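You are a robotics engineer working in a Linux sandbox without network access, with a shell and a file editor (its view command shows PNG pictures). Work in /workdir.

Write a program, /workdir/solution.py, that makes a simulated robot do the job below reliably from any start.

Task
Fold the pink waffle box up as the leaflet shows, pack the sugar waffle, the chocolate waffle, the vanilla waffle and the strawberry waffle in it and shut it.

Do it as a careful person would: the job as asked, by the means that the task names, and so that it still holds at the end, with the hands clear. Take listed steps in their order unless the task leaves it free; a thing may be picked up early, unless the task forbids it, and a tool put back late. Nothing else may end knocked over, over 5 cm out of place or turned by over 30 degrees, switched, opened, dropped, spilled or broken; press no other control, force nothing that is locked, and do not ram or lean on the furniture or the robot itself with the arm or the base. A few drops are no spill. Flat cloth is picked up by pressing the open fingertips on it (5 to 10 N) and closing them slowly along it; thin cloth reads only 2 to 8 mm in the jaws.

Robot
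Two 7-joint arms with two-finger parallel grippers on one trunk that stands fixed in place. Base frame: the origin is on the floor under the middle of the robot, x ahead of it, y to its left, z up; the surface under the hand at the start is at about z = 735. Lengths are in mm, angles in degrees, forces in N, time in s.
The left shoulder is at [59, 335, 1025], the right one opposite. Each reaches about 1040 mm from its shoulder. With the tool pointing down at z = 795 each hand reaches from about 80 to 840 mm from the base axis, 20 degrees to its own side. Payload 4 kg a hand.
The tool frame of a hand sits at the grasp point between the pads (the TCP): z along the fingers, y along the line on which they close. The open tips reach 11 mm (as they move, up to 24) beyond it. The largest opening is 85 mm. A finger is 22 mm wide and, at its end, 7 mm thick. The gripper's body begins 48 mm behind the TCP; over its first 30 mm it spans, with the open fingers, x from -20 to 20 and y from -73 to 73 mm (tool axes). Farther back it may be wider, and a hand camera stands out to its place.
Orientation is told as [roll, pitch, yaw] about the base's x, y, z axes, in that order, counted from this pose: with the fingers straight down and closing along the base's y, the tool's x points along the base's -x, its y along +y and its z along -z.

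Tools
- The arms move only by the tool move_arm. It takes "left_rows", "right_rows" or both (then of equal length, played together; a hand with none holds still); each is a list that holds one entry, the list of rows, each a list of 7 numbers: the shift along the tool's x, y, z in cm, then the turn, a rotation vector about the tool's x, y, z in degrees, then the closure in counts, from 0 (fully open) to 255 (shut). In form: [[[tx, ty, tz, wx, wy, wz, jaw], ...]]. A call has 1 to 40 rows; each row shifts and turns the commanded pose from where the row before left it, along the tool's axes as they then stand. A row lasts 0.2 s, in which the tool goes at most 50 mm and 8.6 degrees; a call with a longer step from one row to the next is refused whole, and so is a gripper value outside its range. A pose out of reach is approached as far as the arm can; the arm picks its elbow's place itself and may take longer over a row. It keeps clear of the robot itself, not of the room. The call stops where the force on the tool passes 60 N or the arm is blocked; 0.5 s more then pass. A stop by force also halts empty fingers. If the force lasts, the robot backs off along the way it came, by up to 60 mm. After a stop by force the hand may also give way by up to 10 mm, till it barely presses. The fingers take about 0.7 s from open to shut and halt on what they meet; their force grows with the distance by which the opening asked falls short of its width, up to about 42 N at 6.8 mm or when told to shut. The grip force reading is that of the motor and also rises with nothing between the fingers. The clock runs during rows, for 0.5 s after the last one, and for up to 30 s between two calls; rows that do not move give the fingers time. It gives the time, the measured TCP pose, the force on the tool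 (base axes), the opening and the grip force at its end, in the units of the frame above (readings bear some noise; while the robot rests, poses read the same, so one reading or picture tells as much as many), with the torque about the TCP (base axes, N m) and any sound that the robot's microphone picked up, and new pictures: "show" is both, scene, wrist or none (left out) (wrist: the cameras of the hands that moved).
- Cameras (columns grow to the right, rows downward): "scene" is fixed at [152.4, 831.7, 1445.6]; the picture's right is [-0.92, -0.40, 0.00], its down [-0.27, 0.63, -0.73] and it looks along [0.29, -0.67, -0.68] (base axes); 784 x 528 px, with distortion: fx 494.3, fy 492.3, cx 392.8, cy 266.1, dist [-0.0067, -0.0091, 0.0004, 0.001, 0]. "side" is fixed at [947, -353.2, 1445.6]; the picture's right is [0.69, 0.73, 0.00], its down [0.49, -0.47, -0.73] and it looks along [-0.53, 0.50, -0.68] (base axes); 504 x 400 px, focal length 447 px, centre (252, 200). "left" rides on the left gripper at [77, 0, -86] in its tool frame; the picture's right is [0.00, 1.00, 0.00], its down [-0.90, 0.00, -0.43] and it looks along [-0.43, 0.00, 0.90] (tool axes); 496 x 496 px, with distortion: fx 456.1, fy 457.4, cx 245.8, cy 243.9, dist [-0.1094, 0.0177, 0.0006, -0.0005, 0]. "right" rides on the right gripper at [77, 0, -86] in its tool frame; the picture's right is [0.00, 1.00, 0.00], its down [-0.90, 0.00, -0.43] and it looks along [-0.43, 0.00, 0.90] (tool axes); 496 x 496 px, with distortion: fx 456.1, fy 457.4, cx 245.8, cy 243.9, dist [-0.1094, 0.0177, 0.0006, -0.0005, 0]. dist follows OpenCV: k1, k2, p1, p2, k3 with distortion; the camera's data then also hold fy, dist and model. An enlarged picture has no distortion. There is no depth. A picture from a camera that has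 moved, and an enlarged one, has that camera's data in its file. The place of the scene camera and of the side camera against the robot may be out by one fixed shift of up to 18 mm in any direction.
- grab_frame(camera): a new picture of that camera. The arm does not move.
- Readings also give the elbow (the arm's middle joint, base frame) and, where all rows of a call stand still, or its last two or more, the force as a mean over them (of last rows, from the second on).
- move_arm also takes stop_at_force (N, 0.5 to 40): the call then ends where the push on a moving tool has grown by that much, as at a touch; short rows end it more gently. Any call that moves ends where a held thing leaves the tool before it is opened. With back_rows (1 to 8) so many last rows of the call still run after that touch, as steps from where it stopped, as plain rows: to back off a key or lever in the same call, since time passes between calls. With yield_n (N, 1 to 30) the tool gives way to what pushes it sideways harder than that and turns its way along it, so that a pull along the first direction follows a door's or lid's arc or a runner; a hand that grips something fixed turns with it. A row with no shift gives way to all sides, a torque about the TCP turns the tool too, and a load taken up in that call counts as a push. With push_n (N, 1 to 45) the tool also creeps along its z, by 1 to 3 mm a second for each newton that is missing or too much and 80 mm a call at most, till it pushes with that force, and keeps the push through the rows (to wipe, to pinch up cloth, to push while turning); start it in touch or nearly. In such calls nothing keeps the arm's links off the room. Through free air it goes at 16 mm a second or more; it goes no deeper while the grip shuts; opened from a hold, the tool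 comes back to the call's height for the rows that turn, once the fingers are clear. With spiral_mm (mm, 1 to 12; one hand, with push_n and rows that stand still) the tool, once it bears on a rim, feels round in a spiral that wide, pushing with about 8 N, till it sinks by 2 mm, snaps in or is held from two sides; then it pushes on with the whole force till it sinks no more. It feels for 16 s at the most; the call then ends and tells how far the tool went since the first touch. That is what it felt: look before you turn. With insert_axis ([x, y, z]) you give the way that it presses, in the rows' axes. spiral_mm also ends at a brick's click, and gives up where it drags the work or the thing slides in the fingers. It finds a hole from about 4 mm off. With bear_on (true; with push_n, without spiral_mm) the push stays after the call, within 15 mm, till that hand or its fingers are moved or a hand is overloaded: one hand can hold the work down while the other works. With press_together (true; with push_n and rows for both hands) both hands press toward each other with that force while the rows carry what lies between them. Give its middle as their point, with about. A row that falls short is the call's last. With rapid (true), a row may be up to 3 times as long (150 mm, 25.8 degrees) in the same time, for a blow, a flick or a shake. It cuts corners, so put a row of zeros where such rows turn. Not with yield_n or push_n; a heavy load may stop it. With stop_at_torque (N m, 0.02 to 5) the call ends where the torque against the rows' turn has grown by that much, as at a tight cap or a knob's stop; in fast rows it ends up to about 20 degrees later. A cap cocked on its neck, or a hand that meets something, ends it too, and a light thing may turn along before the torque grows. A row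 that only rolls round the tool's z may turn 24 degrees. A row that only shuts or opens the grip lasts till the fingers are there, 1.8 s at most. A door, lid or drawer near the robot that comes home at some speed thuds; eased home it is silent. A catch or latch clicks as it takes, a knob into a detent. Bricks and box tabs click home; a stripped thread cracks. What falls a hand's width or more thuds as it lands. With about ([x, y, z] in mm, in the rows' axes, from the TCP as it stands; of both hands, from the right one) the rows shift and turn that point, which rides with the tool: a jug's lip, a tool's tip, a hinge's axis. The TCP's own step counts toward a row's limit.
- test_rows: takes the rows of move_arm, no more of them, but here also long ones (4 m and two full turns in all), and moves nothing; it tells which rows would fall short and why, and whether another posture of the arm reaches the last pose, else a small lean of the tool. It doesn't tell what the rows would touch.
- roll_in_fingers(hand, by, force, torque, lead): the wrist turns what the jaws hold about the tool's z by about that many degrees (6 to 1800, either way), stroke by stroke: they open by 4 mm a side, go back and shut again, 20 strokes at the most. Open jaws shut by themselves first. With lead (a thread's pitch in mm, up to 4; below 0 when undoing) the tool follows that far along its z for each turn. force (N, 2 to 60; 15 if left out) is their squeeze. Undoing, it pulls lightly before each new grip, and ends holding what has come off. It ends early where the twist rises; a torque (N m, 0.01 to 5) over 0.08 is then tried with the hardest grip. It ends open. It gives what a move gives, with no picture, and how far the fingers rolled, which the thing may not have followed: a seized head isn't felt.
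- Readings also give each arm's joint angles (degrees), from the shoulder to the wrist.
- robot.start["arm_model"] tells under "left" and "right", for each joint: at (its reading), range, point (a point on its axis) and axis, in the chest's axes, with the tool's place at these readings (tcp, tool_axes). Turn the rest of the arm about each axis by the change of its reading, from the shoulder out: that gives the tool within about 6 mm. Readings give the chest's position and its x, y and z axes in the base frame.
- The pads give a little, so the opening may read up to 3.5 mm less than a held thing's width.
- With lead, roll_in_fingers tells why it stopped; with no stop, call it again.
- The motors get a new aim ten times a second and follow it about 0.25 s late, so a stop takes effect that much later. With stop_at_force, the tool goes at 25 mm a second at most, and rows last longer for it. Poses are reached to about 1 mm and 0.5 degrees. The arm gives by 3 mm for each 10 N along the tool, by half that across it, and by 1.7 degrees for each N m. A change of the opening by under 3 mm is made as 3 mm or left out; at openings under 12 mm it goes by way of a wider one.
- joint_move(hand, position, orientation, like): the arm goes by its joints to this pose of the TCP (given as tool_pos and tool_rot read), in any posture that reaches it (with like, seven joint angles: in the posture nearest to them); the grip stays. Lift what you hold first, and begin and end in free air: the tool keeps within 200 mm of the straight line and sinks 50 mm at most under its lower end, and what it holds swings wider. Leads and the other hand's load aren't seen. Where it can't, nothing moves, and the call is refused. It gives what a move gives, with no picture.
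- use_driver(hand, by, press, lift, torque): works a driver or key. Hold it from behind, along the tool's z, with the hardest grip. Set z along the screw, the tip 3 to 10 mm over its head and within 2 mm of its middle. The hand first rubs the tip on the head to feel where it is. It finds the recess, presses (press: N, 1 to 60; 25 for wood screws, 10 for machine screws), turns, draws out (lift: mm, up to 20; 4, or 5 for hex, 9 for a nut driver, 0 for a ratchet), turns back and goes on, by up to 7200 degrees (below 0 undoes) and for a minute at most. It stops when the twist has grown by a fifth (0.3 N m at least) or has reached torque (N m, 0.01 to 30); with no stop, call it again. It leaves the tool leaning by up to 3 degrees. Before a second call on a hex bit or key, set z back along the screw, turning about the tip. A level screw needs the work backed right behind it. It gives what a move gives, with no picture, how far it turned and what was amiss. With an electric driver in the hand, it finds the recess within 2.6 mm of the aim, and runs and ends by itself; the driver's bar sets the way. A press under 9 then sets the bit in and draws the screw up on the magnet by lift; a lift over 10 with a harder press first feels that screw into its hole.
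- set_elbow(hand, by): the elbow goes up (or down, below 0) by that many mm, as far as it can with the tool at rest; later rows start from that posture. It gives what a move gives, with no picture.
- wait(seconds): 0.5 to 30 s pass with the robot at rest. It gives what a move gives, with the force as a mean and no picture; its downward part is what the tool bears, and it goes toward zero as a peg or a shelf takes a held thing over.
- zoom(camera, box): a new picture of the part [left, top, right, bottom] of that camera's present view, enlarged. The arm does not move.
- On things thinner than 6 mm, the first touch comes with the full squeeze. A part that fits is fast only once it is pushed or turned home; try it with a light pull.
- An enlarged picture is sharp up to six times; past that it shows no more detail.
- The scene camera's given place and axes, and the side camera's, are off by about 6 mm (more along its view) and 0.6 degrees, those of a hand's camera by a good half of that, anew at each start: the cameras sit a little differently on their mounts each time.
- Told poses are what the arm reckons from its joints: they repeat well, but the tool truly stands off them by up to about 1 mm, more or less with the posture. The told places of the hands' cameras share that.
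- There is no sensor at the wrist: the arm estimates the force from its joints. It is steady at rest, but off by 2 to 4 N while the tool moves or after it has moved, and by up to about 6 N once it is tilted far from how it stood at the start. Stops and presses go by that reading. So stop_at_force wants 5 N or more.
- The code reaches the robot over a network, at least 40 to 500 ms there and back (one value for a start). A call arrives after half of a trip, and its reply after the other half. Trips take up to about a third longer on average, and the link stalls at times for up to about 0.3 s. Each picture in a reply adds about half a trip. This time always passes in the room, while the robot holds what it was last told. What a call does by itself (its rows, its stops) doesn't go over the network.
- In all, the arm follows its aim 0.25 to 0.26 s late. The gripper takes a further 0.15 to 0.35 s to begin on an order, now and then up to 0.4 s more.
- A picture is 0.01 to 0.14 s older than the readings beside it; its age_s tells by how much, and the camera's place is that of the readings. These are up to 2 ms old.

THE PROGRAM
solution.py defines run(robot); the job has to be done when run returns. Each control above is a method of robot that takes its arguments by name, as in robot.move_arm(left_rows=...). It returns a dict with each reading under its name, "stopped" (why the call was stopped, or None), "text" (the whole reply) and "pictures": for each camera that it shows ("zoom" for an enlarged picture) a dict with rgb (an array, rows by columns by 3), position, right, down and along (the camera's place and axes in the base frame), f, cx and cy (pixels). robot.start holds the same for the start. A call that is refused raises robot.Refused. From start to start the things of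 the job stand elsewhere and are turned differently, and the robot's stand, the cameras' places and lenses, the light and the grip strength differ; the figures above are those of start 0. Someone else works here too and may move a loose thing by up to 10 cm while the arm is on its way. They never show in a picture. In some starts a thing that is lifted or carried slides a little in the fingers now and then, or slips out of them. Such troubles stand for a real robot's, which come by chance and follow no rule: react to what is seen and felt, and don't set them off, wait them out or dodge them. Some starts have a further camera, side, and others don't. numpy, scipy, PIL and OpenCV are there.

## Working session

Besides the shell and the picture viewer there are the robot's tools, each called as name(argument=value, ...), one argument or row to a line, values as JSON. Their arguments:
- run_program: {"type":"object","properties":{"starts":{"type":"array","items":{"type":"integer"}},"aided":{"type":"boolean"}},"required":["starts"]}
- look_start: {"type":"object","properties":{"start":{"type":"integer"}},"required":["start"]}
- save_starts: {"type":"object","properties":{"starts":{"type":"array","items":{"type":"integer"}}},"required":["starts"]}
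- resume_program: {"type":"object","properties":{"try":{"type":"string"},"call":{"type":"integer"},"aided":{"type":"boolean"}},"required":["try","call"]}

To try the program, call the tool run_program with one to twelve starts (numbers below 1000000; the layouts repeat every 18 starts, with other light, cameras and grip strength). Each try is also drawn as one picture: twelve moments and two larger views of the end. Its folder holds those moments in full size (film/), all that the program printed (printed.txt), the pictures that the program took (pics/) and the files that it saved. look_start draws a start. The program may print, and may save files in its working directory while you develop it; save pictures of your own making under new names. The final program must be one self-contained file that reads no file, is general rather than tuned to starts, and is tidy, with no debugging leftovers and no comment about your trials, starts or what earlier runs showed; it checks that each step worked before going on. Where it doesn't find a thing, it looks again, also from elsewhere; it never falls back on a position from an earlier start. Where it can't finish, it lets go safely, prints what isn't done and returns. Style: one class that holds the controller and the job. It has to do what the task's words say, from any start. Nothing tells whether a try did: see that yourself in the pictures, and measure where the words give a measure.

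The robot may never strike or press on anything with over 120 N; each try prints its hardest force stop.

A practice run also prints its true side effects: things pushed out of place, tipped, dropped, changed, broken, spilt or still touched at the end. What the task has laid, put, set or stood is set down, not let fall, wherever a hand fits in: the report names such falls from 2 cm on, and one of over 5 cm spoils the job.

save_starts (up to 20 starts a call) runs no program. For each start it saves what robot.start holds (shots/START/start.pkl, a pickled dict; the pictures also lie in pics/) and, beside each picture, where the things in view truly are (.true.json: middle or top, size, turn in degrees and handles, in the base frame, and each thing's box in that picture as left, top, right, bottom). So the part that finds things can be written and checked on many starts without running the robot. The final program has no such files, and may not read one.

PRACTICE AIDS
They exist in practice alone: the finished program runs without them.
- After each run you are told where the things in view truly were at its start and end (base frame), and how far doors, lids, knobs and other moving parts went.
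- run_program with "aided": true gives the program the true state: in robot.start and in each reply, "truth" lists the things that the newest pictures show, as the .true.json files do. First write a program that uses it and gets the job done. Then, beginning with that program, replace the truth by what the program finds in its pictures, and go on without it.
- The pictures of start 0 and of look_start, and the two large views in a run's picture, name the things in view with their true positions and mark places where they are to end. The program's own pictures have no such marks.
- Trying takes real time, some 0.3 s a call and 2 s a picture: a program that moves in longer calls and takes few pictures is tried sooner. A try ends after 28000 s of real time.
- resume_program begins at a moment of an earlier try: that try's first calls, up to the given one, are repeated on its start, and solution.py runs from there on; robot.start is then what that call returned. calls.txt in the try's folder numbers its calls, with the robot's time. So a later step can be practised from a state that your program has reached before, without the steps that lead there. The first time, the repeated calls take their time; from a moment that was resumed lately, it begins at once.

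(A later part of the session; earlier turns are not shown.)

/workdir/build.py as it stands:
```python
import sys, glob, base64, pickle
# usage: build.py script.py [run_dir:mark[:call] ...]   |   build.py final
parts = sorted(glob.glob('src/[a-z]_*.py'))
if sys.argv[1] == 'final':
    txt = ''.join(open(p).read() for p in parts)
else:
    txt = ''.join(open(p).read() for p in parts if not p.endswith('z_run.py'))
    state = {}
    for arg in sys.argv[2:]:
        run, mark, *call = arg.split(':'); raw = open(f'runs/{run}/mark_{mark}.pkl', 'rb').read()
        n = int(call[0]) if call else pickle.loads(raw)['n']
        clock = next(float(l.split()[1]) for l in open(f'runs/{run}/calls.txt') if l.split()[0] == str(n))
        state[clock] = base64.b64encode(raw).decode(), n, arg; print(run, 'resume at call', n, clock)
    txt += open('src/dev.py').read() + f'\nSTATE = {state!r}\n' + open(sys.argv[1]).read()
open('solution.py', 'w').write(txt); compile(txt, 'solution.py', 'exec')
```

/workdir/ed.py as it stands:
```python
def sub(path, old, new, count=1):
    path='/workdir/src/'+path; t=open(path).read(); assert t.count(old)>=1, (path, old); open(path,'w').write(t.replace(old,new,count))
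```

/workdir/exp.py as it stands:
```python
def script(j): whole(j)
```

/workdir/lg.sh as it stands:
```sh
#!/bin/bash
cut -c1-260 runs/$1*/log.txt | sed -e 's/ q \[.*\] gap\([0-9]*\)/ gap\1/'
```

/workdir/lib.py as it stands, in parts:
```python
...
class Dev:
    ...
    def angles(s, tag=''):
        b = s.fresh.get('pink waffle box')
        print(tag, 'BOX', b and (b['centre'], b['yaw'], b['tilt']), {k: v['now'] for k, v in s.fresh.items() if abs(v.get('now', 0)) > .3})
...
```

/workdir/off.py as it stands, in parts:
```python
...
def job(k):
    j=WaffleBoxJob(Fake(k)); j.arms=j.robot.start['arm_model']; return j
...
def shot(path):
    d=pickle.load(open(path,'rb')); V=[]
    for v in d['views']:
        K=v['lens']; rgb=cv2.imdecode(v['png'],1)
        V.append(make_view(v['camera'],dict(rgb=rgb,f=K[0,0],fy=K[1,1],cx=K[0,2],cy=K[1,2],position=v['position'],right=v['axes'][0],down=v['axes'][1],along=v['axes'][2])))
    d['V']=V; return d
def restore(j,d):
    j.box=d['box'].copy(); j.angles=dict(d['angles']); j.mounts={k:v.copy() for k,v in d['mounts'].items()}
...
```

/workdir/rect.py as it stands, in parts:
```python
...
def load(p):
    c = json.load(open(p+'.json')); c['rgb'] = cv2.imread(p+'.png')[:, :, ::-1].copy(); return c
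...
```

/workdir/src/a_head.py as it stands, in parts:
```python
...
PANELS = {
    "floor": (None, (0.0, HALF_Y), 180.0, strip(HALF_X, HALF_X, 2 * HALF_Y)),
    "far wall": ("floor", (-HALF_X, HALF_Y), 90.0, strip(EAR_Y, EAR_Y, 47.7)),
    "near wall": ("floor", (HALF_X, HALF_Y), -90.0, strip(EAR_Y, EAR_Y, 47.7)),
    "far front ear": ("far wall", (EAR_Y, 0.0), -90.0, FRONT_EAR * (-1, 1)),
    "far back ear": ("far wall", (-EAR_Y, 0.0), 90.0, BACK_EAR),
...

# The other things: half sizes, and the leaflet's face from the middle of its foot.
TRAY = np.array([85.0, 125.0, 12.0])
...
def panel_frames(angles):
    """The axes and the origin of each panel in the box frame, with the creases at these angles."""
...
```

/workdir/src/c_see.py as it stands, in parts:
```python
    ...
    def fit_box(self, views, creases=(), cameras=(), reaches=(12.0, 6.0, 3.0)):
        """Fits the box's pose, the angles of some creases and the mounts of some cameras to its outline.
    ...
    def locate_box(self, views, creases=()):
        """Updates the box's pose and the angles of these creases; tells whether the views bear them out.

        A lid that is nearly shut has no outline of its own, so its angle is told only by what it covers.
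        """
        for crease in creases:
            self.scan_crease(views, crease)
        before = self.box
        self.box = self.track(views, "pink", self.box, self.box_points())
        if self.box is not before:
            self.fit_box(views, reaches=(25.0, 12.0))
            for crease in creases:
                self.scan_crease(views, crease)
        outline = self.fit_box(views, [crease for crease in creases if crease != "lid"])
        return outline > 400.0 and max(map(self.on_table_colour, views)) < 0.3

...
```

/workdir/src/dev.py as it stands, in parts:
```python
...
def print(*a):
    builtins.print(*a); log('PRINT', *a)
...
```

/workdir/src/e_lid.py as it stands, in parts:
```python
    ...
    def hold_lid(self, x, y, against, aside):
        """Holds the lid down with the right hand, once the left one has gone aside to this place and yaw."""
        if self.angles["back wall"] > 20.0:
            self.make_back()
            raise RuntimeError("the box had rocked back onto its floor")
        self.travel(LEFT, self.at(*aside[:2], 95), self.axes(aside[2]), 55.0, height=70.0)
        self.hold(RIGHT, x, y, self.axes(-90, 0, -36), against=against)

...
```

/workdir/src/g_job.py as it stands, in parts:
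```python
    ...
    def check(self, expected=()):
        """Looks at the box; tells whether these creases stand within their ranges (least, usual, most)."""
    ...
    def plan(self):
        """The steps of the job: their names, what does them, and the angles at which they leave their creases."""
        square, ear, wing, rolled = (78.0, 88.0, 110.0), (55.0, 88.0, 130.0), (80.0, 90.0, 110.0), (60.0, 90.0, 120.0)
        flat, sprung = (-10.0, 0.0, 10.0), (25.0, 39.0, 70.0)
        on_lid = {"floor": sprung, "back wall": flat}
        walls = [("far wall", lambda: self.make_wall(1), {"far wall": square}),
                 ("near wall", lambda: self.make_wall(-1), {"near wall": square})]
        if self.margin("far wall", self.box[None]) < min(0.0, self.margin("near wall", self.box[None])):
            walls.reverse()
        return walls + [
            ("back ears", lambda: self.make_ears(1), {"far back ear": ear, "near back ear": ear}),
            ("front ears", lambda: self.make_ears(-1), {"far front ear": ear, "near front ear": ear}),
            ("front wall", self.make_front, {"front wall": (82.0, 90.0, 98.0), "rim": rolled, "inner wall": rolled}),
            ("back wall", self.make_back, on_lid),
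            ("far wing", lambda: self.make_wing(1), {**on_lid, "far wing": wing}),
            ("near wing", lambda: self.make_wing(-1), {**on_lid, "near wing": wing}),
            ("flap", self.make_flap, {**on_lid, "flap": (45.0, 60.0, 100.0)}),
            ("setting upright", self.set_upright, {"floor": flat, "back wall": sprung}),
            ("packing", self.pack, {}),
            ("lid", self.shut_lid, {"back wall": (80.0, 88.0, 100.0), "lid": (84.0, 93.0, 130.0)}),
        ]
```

```bash
cd /workdir && ./lg.sh 055 | grep -v '^   waffles' | head -112 | cut -c1-190
```

```text
STEP back wall box [496.5 237.4  -3. ] margin [73.4]
#175 287s r tip [ -19.8 -343.8  226. ] lag [-0.3 -0.2  0.5] att [-90   0 -35] F [2.6 0.6 0.2] w85.3 g0.0 gap643 
#176 293s l tip [106.   53.6  76.7] lag [0.3 0.9 0.1] att [-90   0 -43] F [1.2 0.9 0. ] w29.6 g0.1 gap232 
== #180 back wall ok=True box [496.4 238.1  -3. ] err [0.4 0.3 0.3] len 4725 wood [0 0 0 0] rim=61/83.9 cpu0.6
#181 295s l tip [105.8  53.1  18.3] lag [0.6 0.8 0.1] att [-90   0 -43] F [ 3.6 -0.3  0.1] w29.6 g0.1 gap217 
#182 297s l tip [105.7  53.7  18. ] lag [ 0.7  0.7 -0.1] att [-90   0 -43] F [ 3.3 -0.9 -1.3] w2.3 g38.9 gap217 
#183 301s l tip [107.1  74.4  35.2] lag [-0.7  1.  -4.7] att [-90   0   2] F [ 0.7 -1.6  8.4] w2.3 g38.9 gap481 
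#185 305s l tip [107.5 101.2  32.7] lag [-1.2  1.1 -5.5] att [-91   0  48] F [ 0.  -4.5 10.2] w2.3 g38.8 gap622 
#187 317s l tip [106.1  72.4  34.7] lag [ 0.3  0.5 -1. ] att [-90   0  -2] F [ 2.2 -1.1  2.9] w2.3 g38.7 gap461 
#189 320s l tip [105.7  72.4 110. ] lag [ 0.6  0.6 -0.5] att [-90   0  -2] F [ 2.3 -2.1 -0.7] w30.0 g0.0 gap481 
#190 326s l tip [  1.  225.8 241.1] lag [-1.1 -0.2 -0.6] att [89  0 25] F [ 1.7 -0.8  1.3] w85.3 g0.2 gap642 
#191 329s r tip [  -0.9 -113.6  228.4] lag [ 0.8 -0.4 -1.9] att [-90   0 -35] F [ 3.2  1.5 -0.1] w85.3 g0.1 gap451 
== #195 back wall ok=True box [496.4 237.4  -3. ] err [-0.1 -1.2 -0. ] len 4310 wood [0 0 0 0] floor=39/39.2 rim=61/83.9 bwa=0/-0.3 cpu1.0
    waffle box leaflet [696.  88.  -6.] true None
@@ MARK back wall call 195 clock 329.1
#196 336s r tip [ -18.3 -326.7  181.7] lag [-0.9 -0.1 -0.2] att [-87   2 -35] F [2.2 0.6 0.7] w85.3 g0.1 gap632 
DRAG ['left', 106.3, 72.0, 270.0, 34.0] [496.4 237.4  -3. ] -> [480. 106.  -3.]
#197 341s l tip [110.4  71.4 126.8] lag [-0.1  0.6 -0.5] att [-90   0   0] F [ 2.4 -1.   0.1] w45.1 g0.2 gap478 
== #201 far wing ok=True box [496.1 237.7  -3.1] err [-0.4 -0.9 -0.1] len 3030 wood [0 0 0 0] rim=61/83.9 cpu0.6
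#202 344s l tip [110.6  70.9  36.8] lag [-0.1  0.9 -0.3] att [-90   0   0] F [ 2.7 -0.9  0.1] w45.1 g0.1 gap466 
#203 346s l tip [106.3  71.1  33.8] lag [0.2 0.7 0.1] att [-90   0   0] F [ 0.2 -2.7 -0.1] w2.3 g38.5 gap467 
#204 349s l tip [105.6  71.3  37.1] lag [ 0.9  0.6 -0.7] att [-90   0   0] F [ 1.2 -2.4 -0.7] w44.7 g0.1 gap347 
#205 356s l tip [  0.7 225.9 240.7] lag [-0.7 -0.4 -0.2] att [90  0 25] F [ 1.5 -2.5 -0.2] w84.8 g0.1 gap535 
#206 357s r tip [   0.9 -114.   226.9] lag [-1.   0.  -0.4] att [-89   0 -35] F [1.9 0.1 0.5] w85.3 g0.0 gap451 
== #210 far wing ok=True box [479.7 102.   -3.1] err [ 0.2 -4.7 -0.1] len 3150 wood [0 0 0 0] rim=61/83.9 cpu0.6
    waffle tray [ 477.  -157.7   44.8] true ([481.0, -153.0], -135.0)
STEP far wing box [479.7 102.   -3.1] margin [20.5]
#211 362s l tip [175.5 227.   75. ] lag [-0.6  2.   0.5] att [0 0 0] F [ 0.9 -2.5 -0.2] w54.8 g0.1 gap438 
#212 365s r tip [-63.5 219.3 139.5] lag [ 1.4 -0.3 -0.4] att [-90   0 -36] F [ 0.5  1.5 -0.3] w85.3 g0.1 gap251 
== #216 far wing ok=True box [478.6 105.8  -3.6] err [-0.9 -0.8 -0.6] len 2715 wood [0 0 0 0] rim=61/83.9 cpu0.6
#217 367s r tip [-63.3 214.6  12.4] lag [ 0.8  0.1 -0.9] att [-89   1 -36] F [ 1.7  0.1 -0.2] w85.3 g0.0 gap265 
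#218 368s r tip [-62.4 216.3   8.9] lag [-0.1 -1.4  2.6] att [-89   1 -37] F [-1.8 -9.8 24. ] w86.1 g1.5 gap265 
#219 370s r tip [-62.7 216.2   8.9] lag [-2.3 -8.2  2.7] att [-89   1 -38] F [-0.4 -3.2 30.6] w86.1 g1.8 gap266 
== #223 far wing ok=True box [478.2 105.4  -3.6] err [-1.3 -1.3 -0.6] len 2425 wood [0 0 0 0] rim=61/83.9 cpu0.6
#224 373s l tip [161.5 227.4   4.5] lag [-0.1  1.6  0.4] att [4 0 1] F [ 1.1 -0.7 -0.9] w54.8 g0.1 gap239 
#225 374s l tip [161.5 226.9   0.7] lag [ 0.   2.2 -5.7] att [4 0 1] F [ 3.2 -0.6  2.4] w55.2 g0.8 gap238 touch
#226 376s l tip [155.5 229.7   3. ] lag [-7.5 -0.8 -2.8] att [ 4 -1  1] F [15.5 -0.7  0.7] w54.8 g0.0 gap233 
#227 377s l tip [155.6 229.7   2.1] lag [-4.  -0.8 -1.9] att [4 0 1] F [ 9.5 -1.2  1.6] w54.8 g0.2 gap233 
#228 384s l tip [ 92.1 229.9  15.5] lag [-0.7 -0.9 -3. ] att [0 0 0] F [3.2 0.7 7. ] w55.2 g0.8 gap179 
#230 393s l tip [131.7 230.1  50.8] lag [-0.7 -1.2 -0.1] att [0 0 0] F [ 1.  -0.2 -0.5] w54.8 g0.0 gap222 
#231 395s r tip [-63.8 215.4  23.3] lag [ 1.5 -0.2 33.2] att [-89   1 -36] F [2.  0.7 0. ] w85.3 g0.0 gap218 
#232 398s r tip [  -0.4 -114.3  227.1] lag [ 0.4  0.3 -0.7] att [-90   0 -35] F [ 0.6  1.  -0.3] w85.3 g0.0 gap430 
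#233 402s l tip [  1.  227.5 240.9] lag [-1.1 -2.  -0.4] att [90  0 25] F [ 1.  -1.3  0.7] w84.8 g0.0 gap453 
== #237 far wing ok=True box [479.6 106.1  -3.2] err [ 0.1 -0.5 -0.2] len 3710 wood [0 0 0 0] floor=37/36.6 rim=61/83.9 bwa=0/0.1 fwi=90/88.7 cpu1.2
    waffle box leaflet [696.  88.  -6.] true ([787.0, 79.0], -96.0)
@@ MARK far wing call 237 clock 401.6
STEP near wing box [479.6 106.1  -3.2] margin [21.3]
#238 407s l tip [-175.   229.7   75.1] lag [ 0.  -0.7  0.4] att [0 0 0] F [ 1.3 -0.7  0.6] w54.8 g0.2 gap443 
#239 410s r tip [ 25.1 219.2 136.5] lag [-0.1 -0.2  0.1] att [-90   0 -36] F [ 0.1 -0.3  0.5] w85.3 g0.0 gap213 
== #243 near wing ok=True box [478.8 105.4  -3.5] err [-0.8 -1.2 -0.5] len 1945 wood [0 0 0 0] rim=61/83.9 cpu0.6
#244 413s r tip [ 24.5 220.1  12.4] lag [ 0.2 -0.3 -0.9] att [-90   0 -36] F [2.9 1.  0.1] w85.3 g0.1 gap231 
#245 414s r tip [ 26.4 221.7   8.6] lag [-1.7 -1.8  2.9] att [-90   0 -37] F [-2.4 -8.7 23.8] w86.1 g2.4 gap235 
#246 415s r tip [ 24.8 221.4   8.6] lag [-5.8 -8.   3. ] att [-90  -1 -38] F [-0.5 -1.4 27.5] w86.1 g2.3 gap232 
== #250 near wing ok=True box [478.6 105.9  -3.5] err [-0.9 -1.7 -0.5] len 1250 wood [0 0 0 0] rim=61/83.9 cpu0.6
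#251 418s l tip [-161.8  229.3    5.2] lag [ 0.2 -0.5 -0.3] att [5 0 0] F [ 0.5 -2.2  1.9] w54.8 g0.0 gap202 
#252 419s l tip [-160.6  229.4    0.6] lag [-1.  -0.6 -5.7] att [5 0 0] F [-0.6 -1.3  1.2] w54.8 g0.1 gap200 touch
#253 421s l tip [-156.1  228.8    1. ] lag [ 8.1  0.2 -0.7] att [ 4  1 -1] F [-10.6  -2.6   7.6] w55.2 g0.9 gap194 
#254 421s l tip [-156.1  228.7    0.9] lag [ 6.8  0.3 -0.6] att [ 4  1 -1] F [-8.  -2.3  7.2] w55.2 g1.2 gap194 
#255 428s l tip [-90.  228.9  14.1] lag [ 0.9  0.2 -1.6] att [0 0 0] F [-0.2 -0.6  5. ] w55.2 g0.3 gap142 
#257 438s l tip [-132.3  228.8   50.9] lag [ 1.4  0.4 -0.2] att [0 0 0] F [ 0.9 -0.1 -0.8] w54.8 g0.0 gap188 
#258 440s r tip [ 24.8 218.8  20.8] lag [ 0.   0.5 34.4] att [-90   0 -36] F [ 2.1 -0.1  0. ] w85.3 g0.0 gap184 
#259 443s r tip [  -0.2 -113.2  225.9] lag [ 0.2 -0.8  0.5] att [-90   0 -35] F [1.5 1.3 0.8] w85.3 g0.0 gap425 
#260 448s l tip [ -1.9 224.1 240.2] lag [1.9 1.5 0.2] att [90  0 25] F [ 2.5 -0.2  1.6] w84.8 g0.1 gap448 
== #264 near wing ok=True box [480.  105.9  -3.2] err [ 0.5 -1.8 -0.2] len 3925 wood [0 0 0 0] floor=37/35.8 rim=61/83.9 bwa=0/0.4 nwi=93/91.5 cpu1.2
@@ MARK near wing call 264 clock 447.6
STEP flap box [480.  105.9  -3.2] margin [23.2]
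#265 455s l tip [ -1.3 369.7  76.2] lag [ 1.3  0.4 -0.7] att [-90   0   0] F [ 1.3 -2.2  0.9] w54.8 g0.0 gap515 
#266 458s r tip [  0.8 196.1 135.3] lag [-0.8 -1.1  0.9] att [-90   0 -36] F [0.9 1.1 0. ] w85.3 g0.0 gap237 
== #270 flap ok=True box [479.6 105.8  -3.3] err [ 0.1 -1.8 -0.3] len 2775 wood [0 0 0 0] rim=61/83.9 cpu0.6
#271 461s r tip [  0.  196.3  11.8] lag [ 0.1 -1.2 -0.3] att [-90   0 -36] F [ 1.7  2.4 -1.1] w85.3 g0.0 gap257 
#272 462s r tip [  2.  196.9   9. ] lag [-2.  -1.7  2.5] att [-90   0 -37] F [ -4.  -12.1  25.8] w86.1 g1.4 gap257 
#273 464s r tip [  0.6 196.6   8.7] lag [ -4.4 -13.5   3. ] att [-90  -1 -38] F [-0.2  6.4 28.4] w86.1 g1.5 gap261 
== #277 flap ok=True box [479.5 105.8  -3.3] err [-1.  -1.8 -0.3] len 2255 wood [0 0 0 0] rim=61/83.9 cpu0.6
#278 466s l tip [ -0.9 356.5   6.2] lag [ 0.9  0.1 -1.2] att [-86  -1   0] F [ 1.6 -3.8 -1.3] w69.9 g0.0 gap229 
#279 467s l tip [ -1.9 355.8   1.1] lag [ 1.8  0.8 -6.1] att [-86  -1   0] F [ 1.4 -0.2  0.8] w69.9 g0.6 gap228 touch
#280 469s l tip [  0.1 351.3   1.6] lag [-0.  -8.4 -0.9] att [-87  -1  -1] F [ 0.8  9.7 -0.4] w69.9 g0.1 gap223 
#281 470s l tip [  0.2 351.3   1.5] lag [-0.1 -5.3 -0.8] att [-86  -1   0] F [0.6 5.8 0.4] w69.9 g0.0 gap225 
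#282 476s l tip [  0.6 304.2  30.7] lag [-0.5 -2.  -0.9] att [-90   0   0] F [0.7 2.9 3. ] w69.9 g0.8 gap183 
#284 485s l tip [  0.9 324.2  51.8] lag [-0.8  0.3  0.9] att [-90   0   0] F [ 1.6 -0.9 -0.7] w69.9 g0.1 gap210 
#285 487s r tip [  0.2 195.4  22.1] lag [-0.  -0.4 34. ] att [-90   0 -36] F [ 1.9  1.2 -0.6] w85.3 g0.1 gap202 
#286 490s r tip [  -0.1 -114.1  227.3] lag [ 0.1  0.2 -0.8] att [-90   0 -35] F [0.4 0.8 0.1] w85.3 g0.0 gap485 
#287 496s l tip [  1.  225.7 239. ] lag [-1.  -0.1  1.4] att [90  0 25] F [ 1.7 -2.7  0.9] w84.8 g0.1 gap450 
== #291 flap ok=True box [480.4 104.3  -3.1] err [-0.1 -2.3 -0.1] len 3460 wood [1 0 0 0] floor=36/35.8 rim=61/83.9 bwa=0/? flap=56/58.2 cpu1.2
@@ MARK flap call 291 clock 496.2
STEP setting upright box [480.4 104.3  -3.1] margin [21.7]
#292 500s r tip [ -19.1 -343.4  226.6] lag [-0.9 -0.6 -0.1] att [-90   0 -35] F [0.9 0.4 3.2] w85.3 g0.1 gap667 
#293 507s l tip [106.6  71.7 123.6] lag [-0.3 -0.4  0.2] att [-90   0  26] F [ 1.  -1.4  2.1] w30.4 g0.2 gap554 
== #297 setting upright ok=True box [479.9 103.1  -3.3] err [-0.6 -3.5 -0.3] len 2260 wood [0 0 0 0] rim=61/83.9 cpu0.5
#298 509s l tip [107.6  73.4  33.2] lag [-1.1 -0.6  0.3] att [-90   0  27] F [ 1.8 -1.8  0.4] w30.4 g0.0 gap575 
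#299 511s l tip [106.7  73.   32.3] lag [-0.2 -0.4  0.4] att [-90   0  26] F [ 2.2 -2.6  0.5] w2.3 g39.0 gap575 
#300 514s l tip [107.2  57.1  18. ] lag [-0.7 -0.8 -0.2] att [-90   0  -9] F [-0.5 -0.7  1.9] w2.3 g38.7 gap416 
#302 518s l tip [107.6  57.7  93.9] lag [-0.9 -1.3 -0.3] att [-90   0 -10] F [ 0.6 -1.8 -1. ] w30.0 g0.0 gap433 
#303 523s l tip [ -0.1 226.8 240. ] lag [ 0.1 -1.3  0.5] att [90  0 25] F [ 0.7 -2.7  0.1] w85.3 g0.1 gap668 
#304 526s r tip [   0.2 -113.5  226.4] lag [-0.2 -0.5  0.1] att [-90   0 -35] F [1.5 0.4 0.1] w85.3 g0.1 gap451 
== #308 setting upright ok=True box [481.1 104.9  -3.2] err [ 0.1 -0.3  0.1] len 3670 wood [1 0 0 0] floor=1/0.0 rim=61/83.9 bwa=35/35.2 cpu1.0
@@ MARK setting upright call 308 clock 525.5
STEP packing box [481.1 104.9  -3.2] margin [21.7]
#309 529s r tip [  1.9 -24.6 180.4] lag [-0.5 -0.9  0.1] att [-87   1 -25] F [1.4 2.  0.5] w85.3 g0.1 gap348 
#311 532s r tip [  11.9 -287.5  220.4] lag [-0.1 -0.4  0.1] att [-87   1 -25] F [ 0.7 -0.5  0.8] w85.3 g0.0 gap607 
#313 535s r tip [  33.5 -325.    71.8] lag [-0.3 -0.9  0.4] att [-39   0   0] F [0.4 0.3 0.8] w64.5 g0.1 gap598 
#315 537s r tip [  33.8 -324.3   35.1] lag [ 0.3 -0.5  0.1] att [-39   0   0] F [-1.2 -0.6  0.7] w64.5 g0.0 gap598 
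#317 539s r tip [  34.8 -324.3   11.9] lag [-0.9 -0.2  0.3] att [-40   0   0] F [-0.6 -0.6  0.3] w64.5 g0.1 gap598 
#318 540s r tip [  34.8 -324.3   10. ] lag [-0.9 -0.2  0.3] att [-40   0   0] F [-0.6 -0.9  0.6] w56.5 g0.1 gap598 
#319 542s r tip [  35.  -324.     9.1] lag [-1.1 -0.5 -0.2] att [-40   0   0] F [-0.4 -1.2  2.2] w49.1 g2.8 gap597 
#321 545s r tip [  34.7 -324.    68.7] lag [-0.9 -0.5  1.2] att [-40   0   0] F [ 1.5 -0.9 -0.4] w49.1 g3.2 gap597 
#322 548s r tip [47.9 39.7 68.1] lag [-0.3  0.3  1.8] att [0 0 0] F [-0.3 -0.1 -0.3] w49.1 g3.6 gap237 
== #326 packing ok=True box [480.9 104.7  -3.2] err [-0.1 -0.4  0. ] len 2785 wood [ 6 18  0  3] rim=61/83.9 cpu0.6
#328 551s r tip [51.  40.5 27. ] lag [-0.8 -0.5  1.5] att [ 0  0 -3] F [0.6 0.5 0.3] w49.1 g2.4 gap253 
#329 552s r tip [50.9 40.   8.4] lag [-0.6 -0.   0.1] att [ 0  0 -3] F [-0.2  0.1  3.6] w49.1 g3.5 gap254 
#330 553s r tip [50.8 40.   8.6] lag [-0.5 -0.   1.6] att [ 0  0 -3] F [ 0.4 -0.6  2.3] w58.0 g0.0 gap255 
#331 554s r tip [51.2 35.8 78.5] lag [-1.   0.5  1.6] att [ 0  0 -3] F [ 0.6 -1.8 -0.3] w58.0 g0.1 gap255 
#332 558s r tip [  2.4 -26.1 179.5] lag [-1.   0.6  1. ] att [-87   1 -25] F [ 2.1  0.1 -0.9] w85.3 g0.1 gap350 
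```

```bash
cd /workdir && grep -h "back wall ok" runs/04[46]*/log.txt | grep -o "bwa=[0-9/.?]*" | tr '\n' ' '; echo; grep -h "packing ok" runs/046*/log.txt | head -3; cat > t25.py <<'E'
from off import *
st=pickle.load(open('runs/055_start1016/mark_flap.pkl','rb'))['state']; A=st['angles']; print({k:round(v) for k,v in A.items()})
for t in (15,20,25,30,33,36,39):
    A['floor']=t; ax,o=panel_frames(A); M=0; C=0
    for a,b,(n,p) in zip(ax,o,PANELS.items()):
        m=cv2.moments(p[3].astype(np.float32)); c=np.array([m['m10'],m['m01'],0])/m['m00']; M+=m['m00']; C=C+m['m00']*(a@c+b)
    print(t,C/M)
E
python3 t25.py
```

```text
bwa=39/38.4 bwa=40/38.6 bwa=38/38.8 bwa=38/37.8 bwa=38/? bwa=36/? bwa=39/? bwa=38/38.3 bwa=39/38.5 bwa=39/38.0 bwa=37/37.4 bwa=37/36.9 bwa=39/38.1 bwa=38/37.4 bwa=39/38.8 bwa=37/37.8 
== #313 packing ok=True box [493.3  84.    0. ] err [-0.6  1.7  0.1] len 2280 wood [ 5 19  0  5] rim=90/83.3 iwa=90/95.8 cpu0.6
== #336 packing ok=True box [494.3  84.    0.1] err [0.3 1.6 0.3] len 1840 wood [ 3 11  0  0] rim=90/83.3 iwa=90/95.8 cpu0.5
== #360 packing ok=True box [493.5  83.9   0. ] err [-0.5  1.5  0.2] len 2680 wood [3 5 0 0] rim=90/83.3 iwa=90/95.8 cpu0.5
{'floor': 36, 'far wall': 90, 'near wall': 90, 'far front ear': 90, 'far back ear': 90, 'near front ear': 90, 'near back ear': 88, 'front wall': 89, 'rim': 61, 'inner wall': 94, 'back wall': 0, 'lid': 0, 'far wing': 90, 'near wing': 93, 'flap': 56}
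15 [ 0.  81.  27.4]
20 [ 0.  83.3 32.2]
25 [ 0.  86.  36.9]
30 [ 0.  89.1 41.2]
33 [ 0.  91.1 43.7]
36 [ 0.  93.3 46.1]
39 [ 0.  95.6 48.4]
```

```bash
cd /workdir && grep -h "front wall ok" runs/04[2-6]*/log.txt | grep -o "fwa=.*iwa=[0-9/.?]*" | tr '\n' ';'; echo; for k in "far wall:fwa" "near wall:nwa" "back ears:[fn]be" "front ears:[fn]fe" "far wing:fwi" "near wing:nwi" "flap:flap" "lid:lid" "lid:bwa"; do echo "$k"; grep -h " ${k%%:*} ok" runs/04[46]*/log.txt | grep -o " ${k##*:}=[-0-9/.?]*" | grep -v "=0/" | sed 's/.*=//' | tr '\n' ' '; echo; done
```

```text
fwa=83/89.0 nwa=84/89.0 ffe=80/89.6 fwa=90/89.4 rim=90/83.4 iwa=90/95.7;fwa=83/89.0 nwa=83/89.0 ffe=84/89.6 fwa=90/89.4 rim=90/83.6 iwa=90/95.5;fwa=84/88.9 fwa=91/89.4 rim=90/83.3 iwa=90/95.8;fwa=82/89.0 nwa=83/89.0 fwa=90/89.4 rim=84/83.5 iwa=90/95.6;fwa=82/88.9 nwa=83/88.9 fwa=91/89.4 rim=90/82.9 iwa=90/96.2;fwa=82/89.0 nwa=83/89.0 fwa=89/89.4 rim=90/84.2 iwa=90/94.9;fwa=82/89.0 nwa=83/89.0 fwa=91/89.4 rim=91/84.0 iwa=90/95.1;fwa=89/89.4 rim=79/84.1 iwa=91/95.0;fwa=91/89.5 rim=89/82.7 iwa=90/96.3;fwa=91/89.4 rim=90/83.7 iwa=90/95.4;fwa=81/89.0 nwa=83/89.0 fwa=89/89.4 rim=90/84.2 iwa=90/94.9;fwa=89/89.4 rim=90/83.3 iwa=90/95.8;fwa=90/89.4 rim=90/84.0 iwa=90/95.1;fwa=90/89.4 rim=90/83.7 iwa=90/95.4;fwa=89/89.4 rim=61/83.9 iwa=94/95.2;fwa=88/89.4 rim=68/83.1 iwa=92/96.0;
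far wall:fwa
83/81.9 83/82.2 84/82.2 82/81.7 82/81.7 82/81.8 82/81.5 84/82.6 84/82.0 86/81.6 81/80.4 79/81.1 83/82.1 83/82.2 83/81.6 83/82.0 
near wall:nwa
84/82.5 83/82.5 85/82.7 83/81.8 83/81.5 83/82.6 83/82.2 84/83.2 83/81.9 83/82.2 83/81.1 85/83.0 84/82.5 83/82.3 83/82.0 81/81.1 
back ears:[fn]be
84/? 83/? 91/? 87/? 88/? 89/? 89/? 87/? 88/? 88/? 89/86.1 88/? 84/? 88/? 87/? 90/? 81/? 81/? 82/? 88/? 88/? 87/? 89/? 88/? 89/? 87/? 89/87.3 86/? 90/? 88/? 84/? 84/? 
front ears:[fn]fe
80/84.0 85/85.6 84/84.2 89/84.9 88/84.1 88/85.4 88/85.7 89/86.2 89/84.7 88/85.9 89/85.2 88/85.0 86/84.6 88/86.1 86/84.7 87/85.9 85/84.1 88/84.3 85/85.0 88/84.8 90/84.8 89/85.2 88/84.5 88/85.9 98/83.9 88/84.7 88/85.3 89/84.6 81/84.9 88/84.3 84/84.9 88/84.4 
far wing:fwi
89/89.7 89/89.2 91/91.0 90/89.7 89/89.0 89/89.1 87/91.1 91/91.2 91/90.5 91/90.4 90/92.0 88/90.1 91/90.8 89/90.3 90/91.2 90/90.3 
near wing:nwi
92/91.1 92/91.2 94/90.7 91/91.2 91/90.5 93/91.1 94/93.0 94/92.8 95/91.4 91/90.6 91/90.5 93/90.8 93/92.0 92/91.4 91/90.8 94/91.9 
flap:flap
60/58.4 63/59.0 60/59.0 61/59.4 61/58.3 62/59.3 60/59.2 63/60.6 62/57.9 64/61.5 60/57.1 60/57.3 61/59.9 60/58.8 58/58.7 62/59.8 
lid:lid
90/94.7 91/94.7 93/94.7 91/94.7 91/94.7 89/94.3 88/94.7 82/94.6 82/94.6 82/94.6 82/94.6 82/94.6 82/94.6 87/94.6 91/94.7 91/94.7 90/94.7 90/94.7 82/94.7 82/94.7 82/94.6 81/94.7 81/94.7 81/94.6 83/94.6 83/94.6 83/94.6 82/94.7 89/94.7 88/94.6 
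lid:bwa
87/87.6 90/87.6 89/87.6 89/87.6 89/87.6 89/87.6 89/87.6 89/87.6 89/87.6 89/87.6 89/87.6 90/87.6 89/87.6 90/87.6 90/87.6 90/87.6 90/87.6 90/87.6 87/87.6 88/87.6 
```

```bash
cd /workdir && python3 - <<'E'
from ed import sub
sub('a_head.py','''# The other things: half sizes''','''# The least, the usual and the greatest angles of an open box that rests on its lid, and of one that stands on its floor.
ON_LID = {"floor": (25.0, 38.0, 70.0), "back wall": (-10.0, 0.0, 10.0)}
ON_FLOOR = {"floor": (-10.0, 0.0, 10.0), "back wall": (25.0, 36.0, 70.0)}

# The other things: half sizes''')
sub('g_job.py','''        flat, sprung = (-10.0, 0.0, 10.0), (25.0, 39.0, 70.0)
        on_lid = {"floor": sprung, "back wall": flat}
''','')
sub('g_job.py','on_lid','ON_LID',9)
sub('g_job.py','{"floor": flat, "back wall": sprung}','ON_FLOOR')
sub('g_job.py','(78.0, 88.0, 110.0), (55.0, 88.0, 130.0), (80.0, 90.0, 110.0), (60.0, 90.0, 120.0)','(74.0, 83.0, 110.0), (55.0, 88.0, 130.0), (80.0, 90.0, 110.0), (30.0, 90.0, 150.0)')
sub('e_lid.py','''            raise RuntimeError("the box had rocked back onto its floor")
''','''            self.check(ON_LID)
''')
sub('c_see.py','''        outline = self.fit_box(views, [crease for crease in creases if crease != "lid"])
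''','''        raised = [crease for crease in PANELS if crease in (*creases, "floor") and crease != "lid" and self.angles[crease] > 0.0]
        outline = self.fit_box(views, raised)
''')
E
cat > t26.py <<'E'
from off import *
j=job(0)
for n in (195,210,291,297,308):
  for name,exp in (('lid',ON_LID),('floor',ON_FLOOR),('none',{})):
    d=shot(f'runs/055_start1016/shot_{n:04d}.pkl'); restore(j,d); j.angles.update({k:v[1] for k,v in exp.items()})
    ok=j.locate_box(d['V'],list(exp)); print(n,name,ok,j.box-d['true_box'],round(j.angles['floor'],1),round(j.angles['back wall'],1),d['true_angles'].get('floor'))
E
python3 t26.py
```

```text
195 lid True [-0.1 -1.1 -0. ] 39.0 0.0 39.2
195 floor True [-0.1 -1.1 -0. ] 39.0 0.0 39.2
195 none True [-0.1 -1.1 -0. ] 39.0 0.0 39.2
210 lid True [ 0.3 -0.9 -0.2] 37.2 0.0 36.6
210 floor True [ 0.4 -0.9 -0.2] 37.2 0.0 36.6
210 none True [ 0.2 -0.7 -0.2] 37.1 0.2 36.6
291 lid True [-0.2 -0.9 -0.2] 35.7 0.0 35.8
291 floor True [-0.2 -0.9 -0.2] 35.7 0.0 35.8
291 none True [-0.2 -1.  -0.2] 35.8 0.0 35.8
297 lid True [ 0.3 -3.9 -0.2] 34.9 0.0 35.8
297 floor True [ 0.3 -4.  -0.2] 34.9 0.0 35.8
297 none True [ 0.3 -3.7 -0. ] 34.9 0.5 35.8
308 lid True [ 0.7 -0.4  0.2] 0.0 35.2 0.0
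308 floor True [ 0.7 -0.5  0.2] 0.0 35.2 0.0
308 none True [ 0.8 -0.2  0.1] 0.0 39.0 0.0
```

```bash
cd /workdir && cp -r src src_v3 && python3 build.py exp.py
```

```text
(no output)
```

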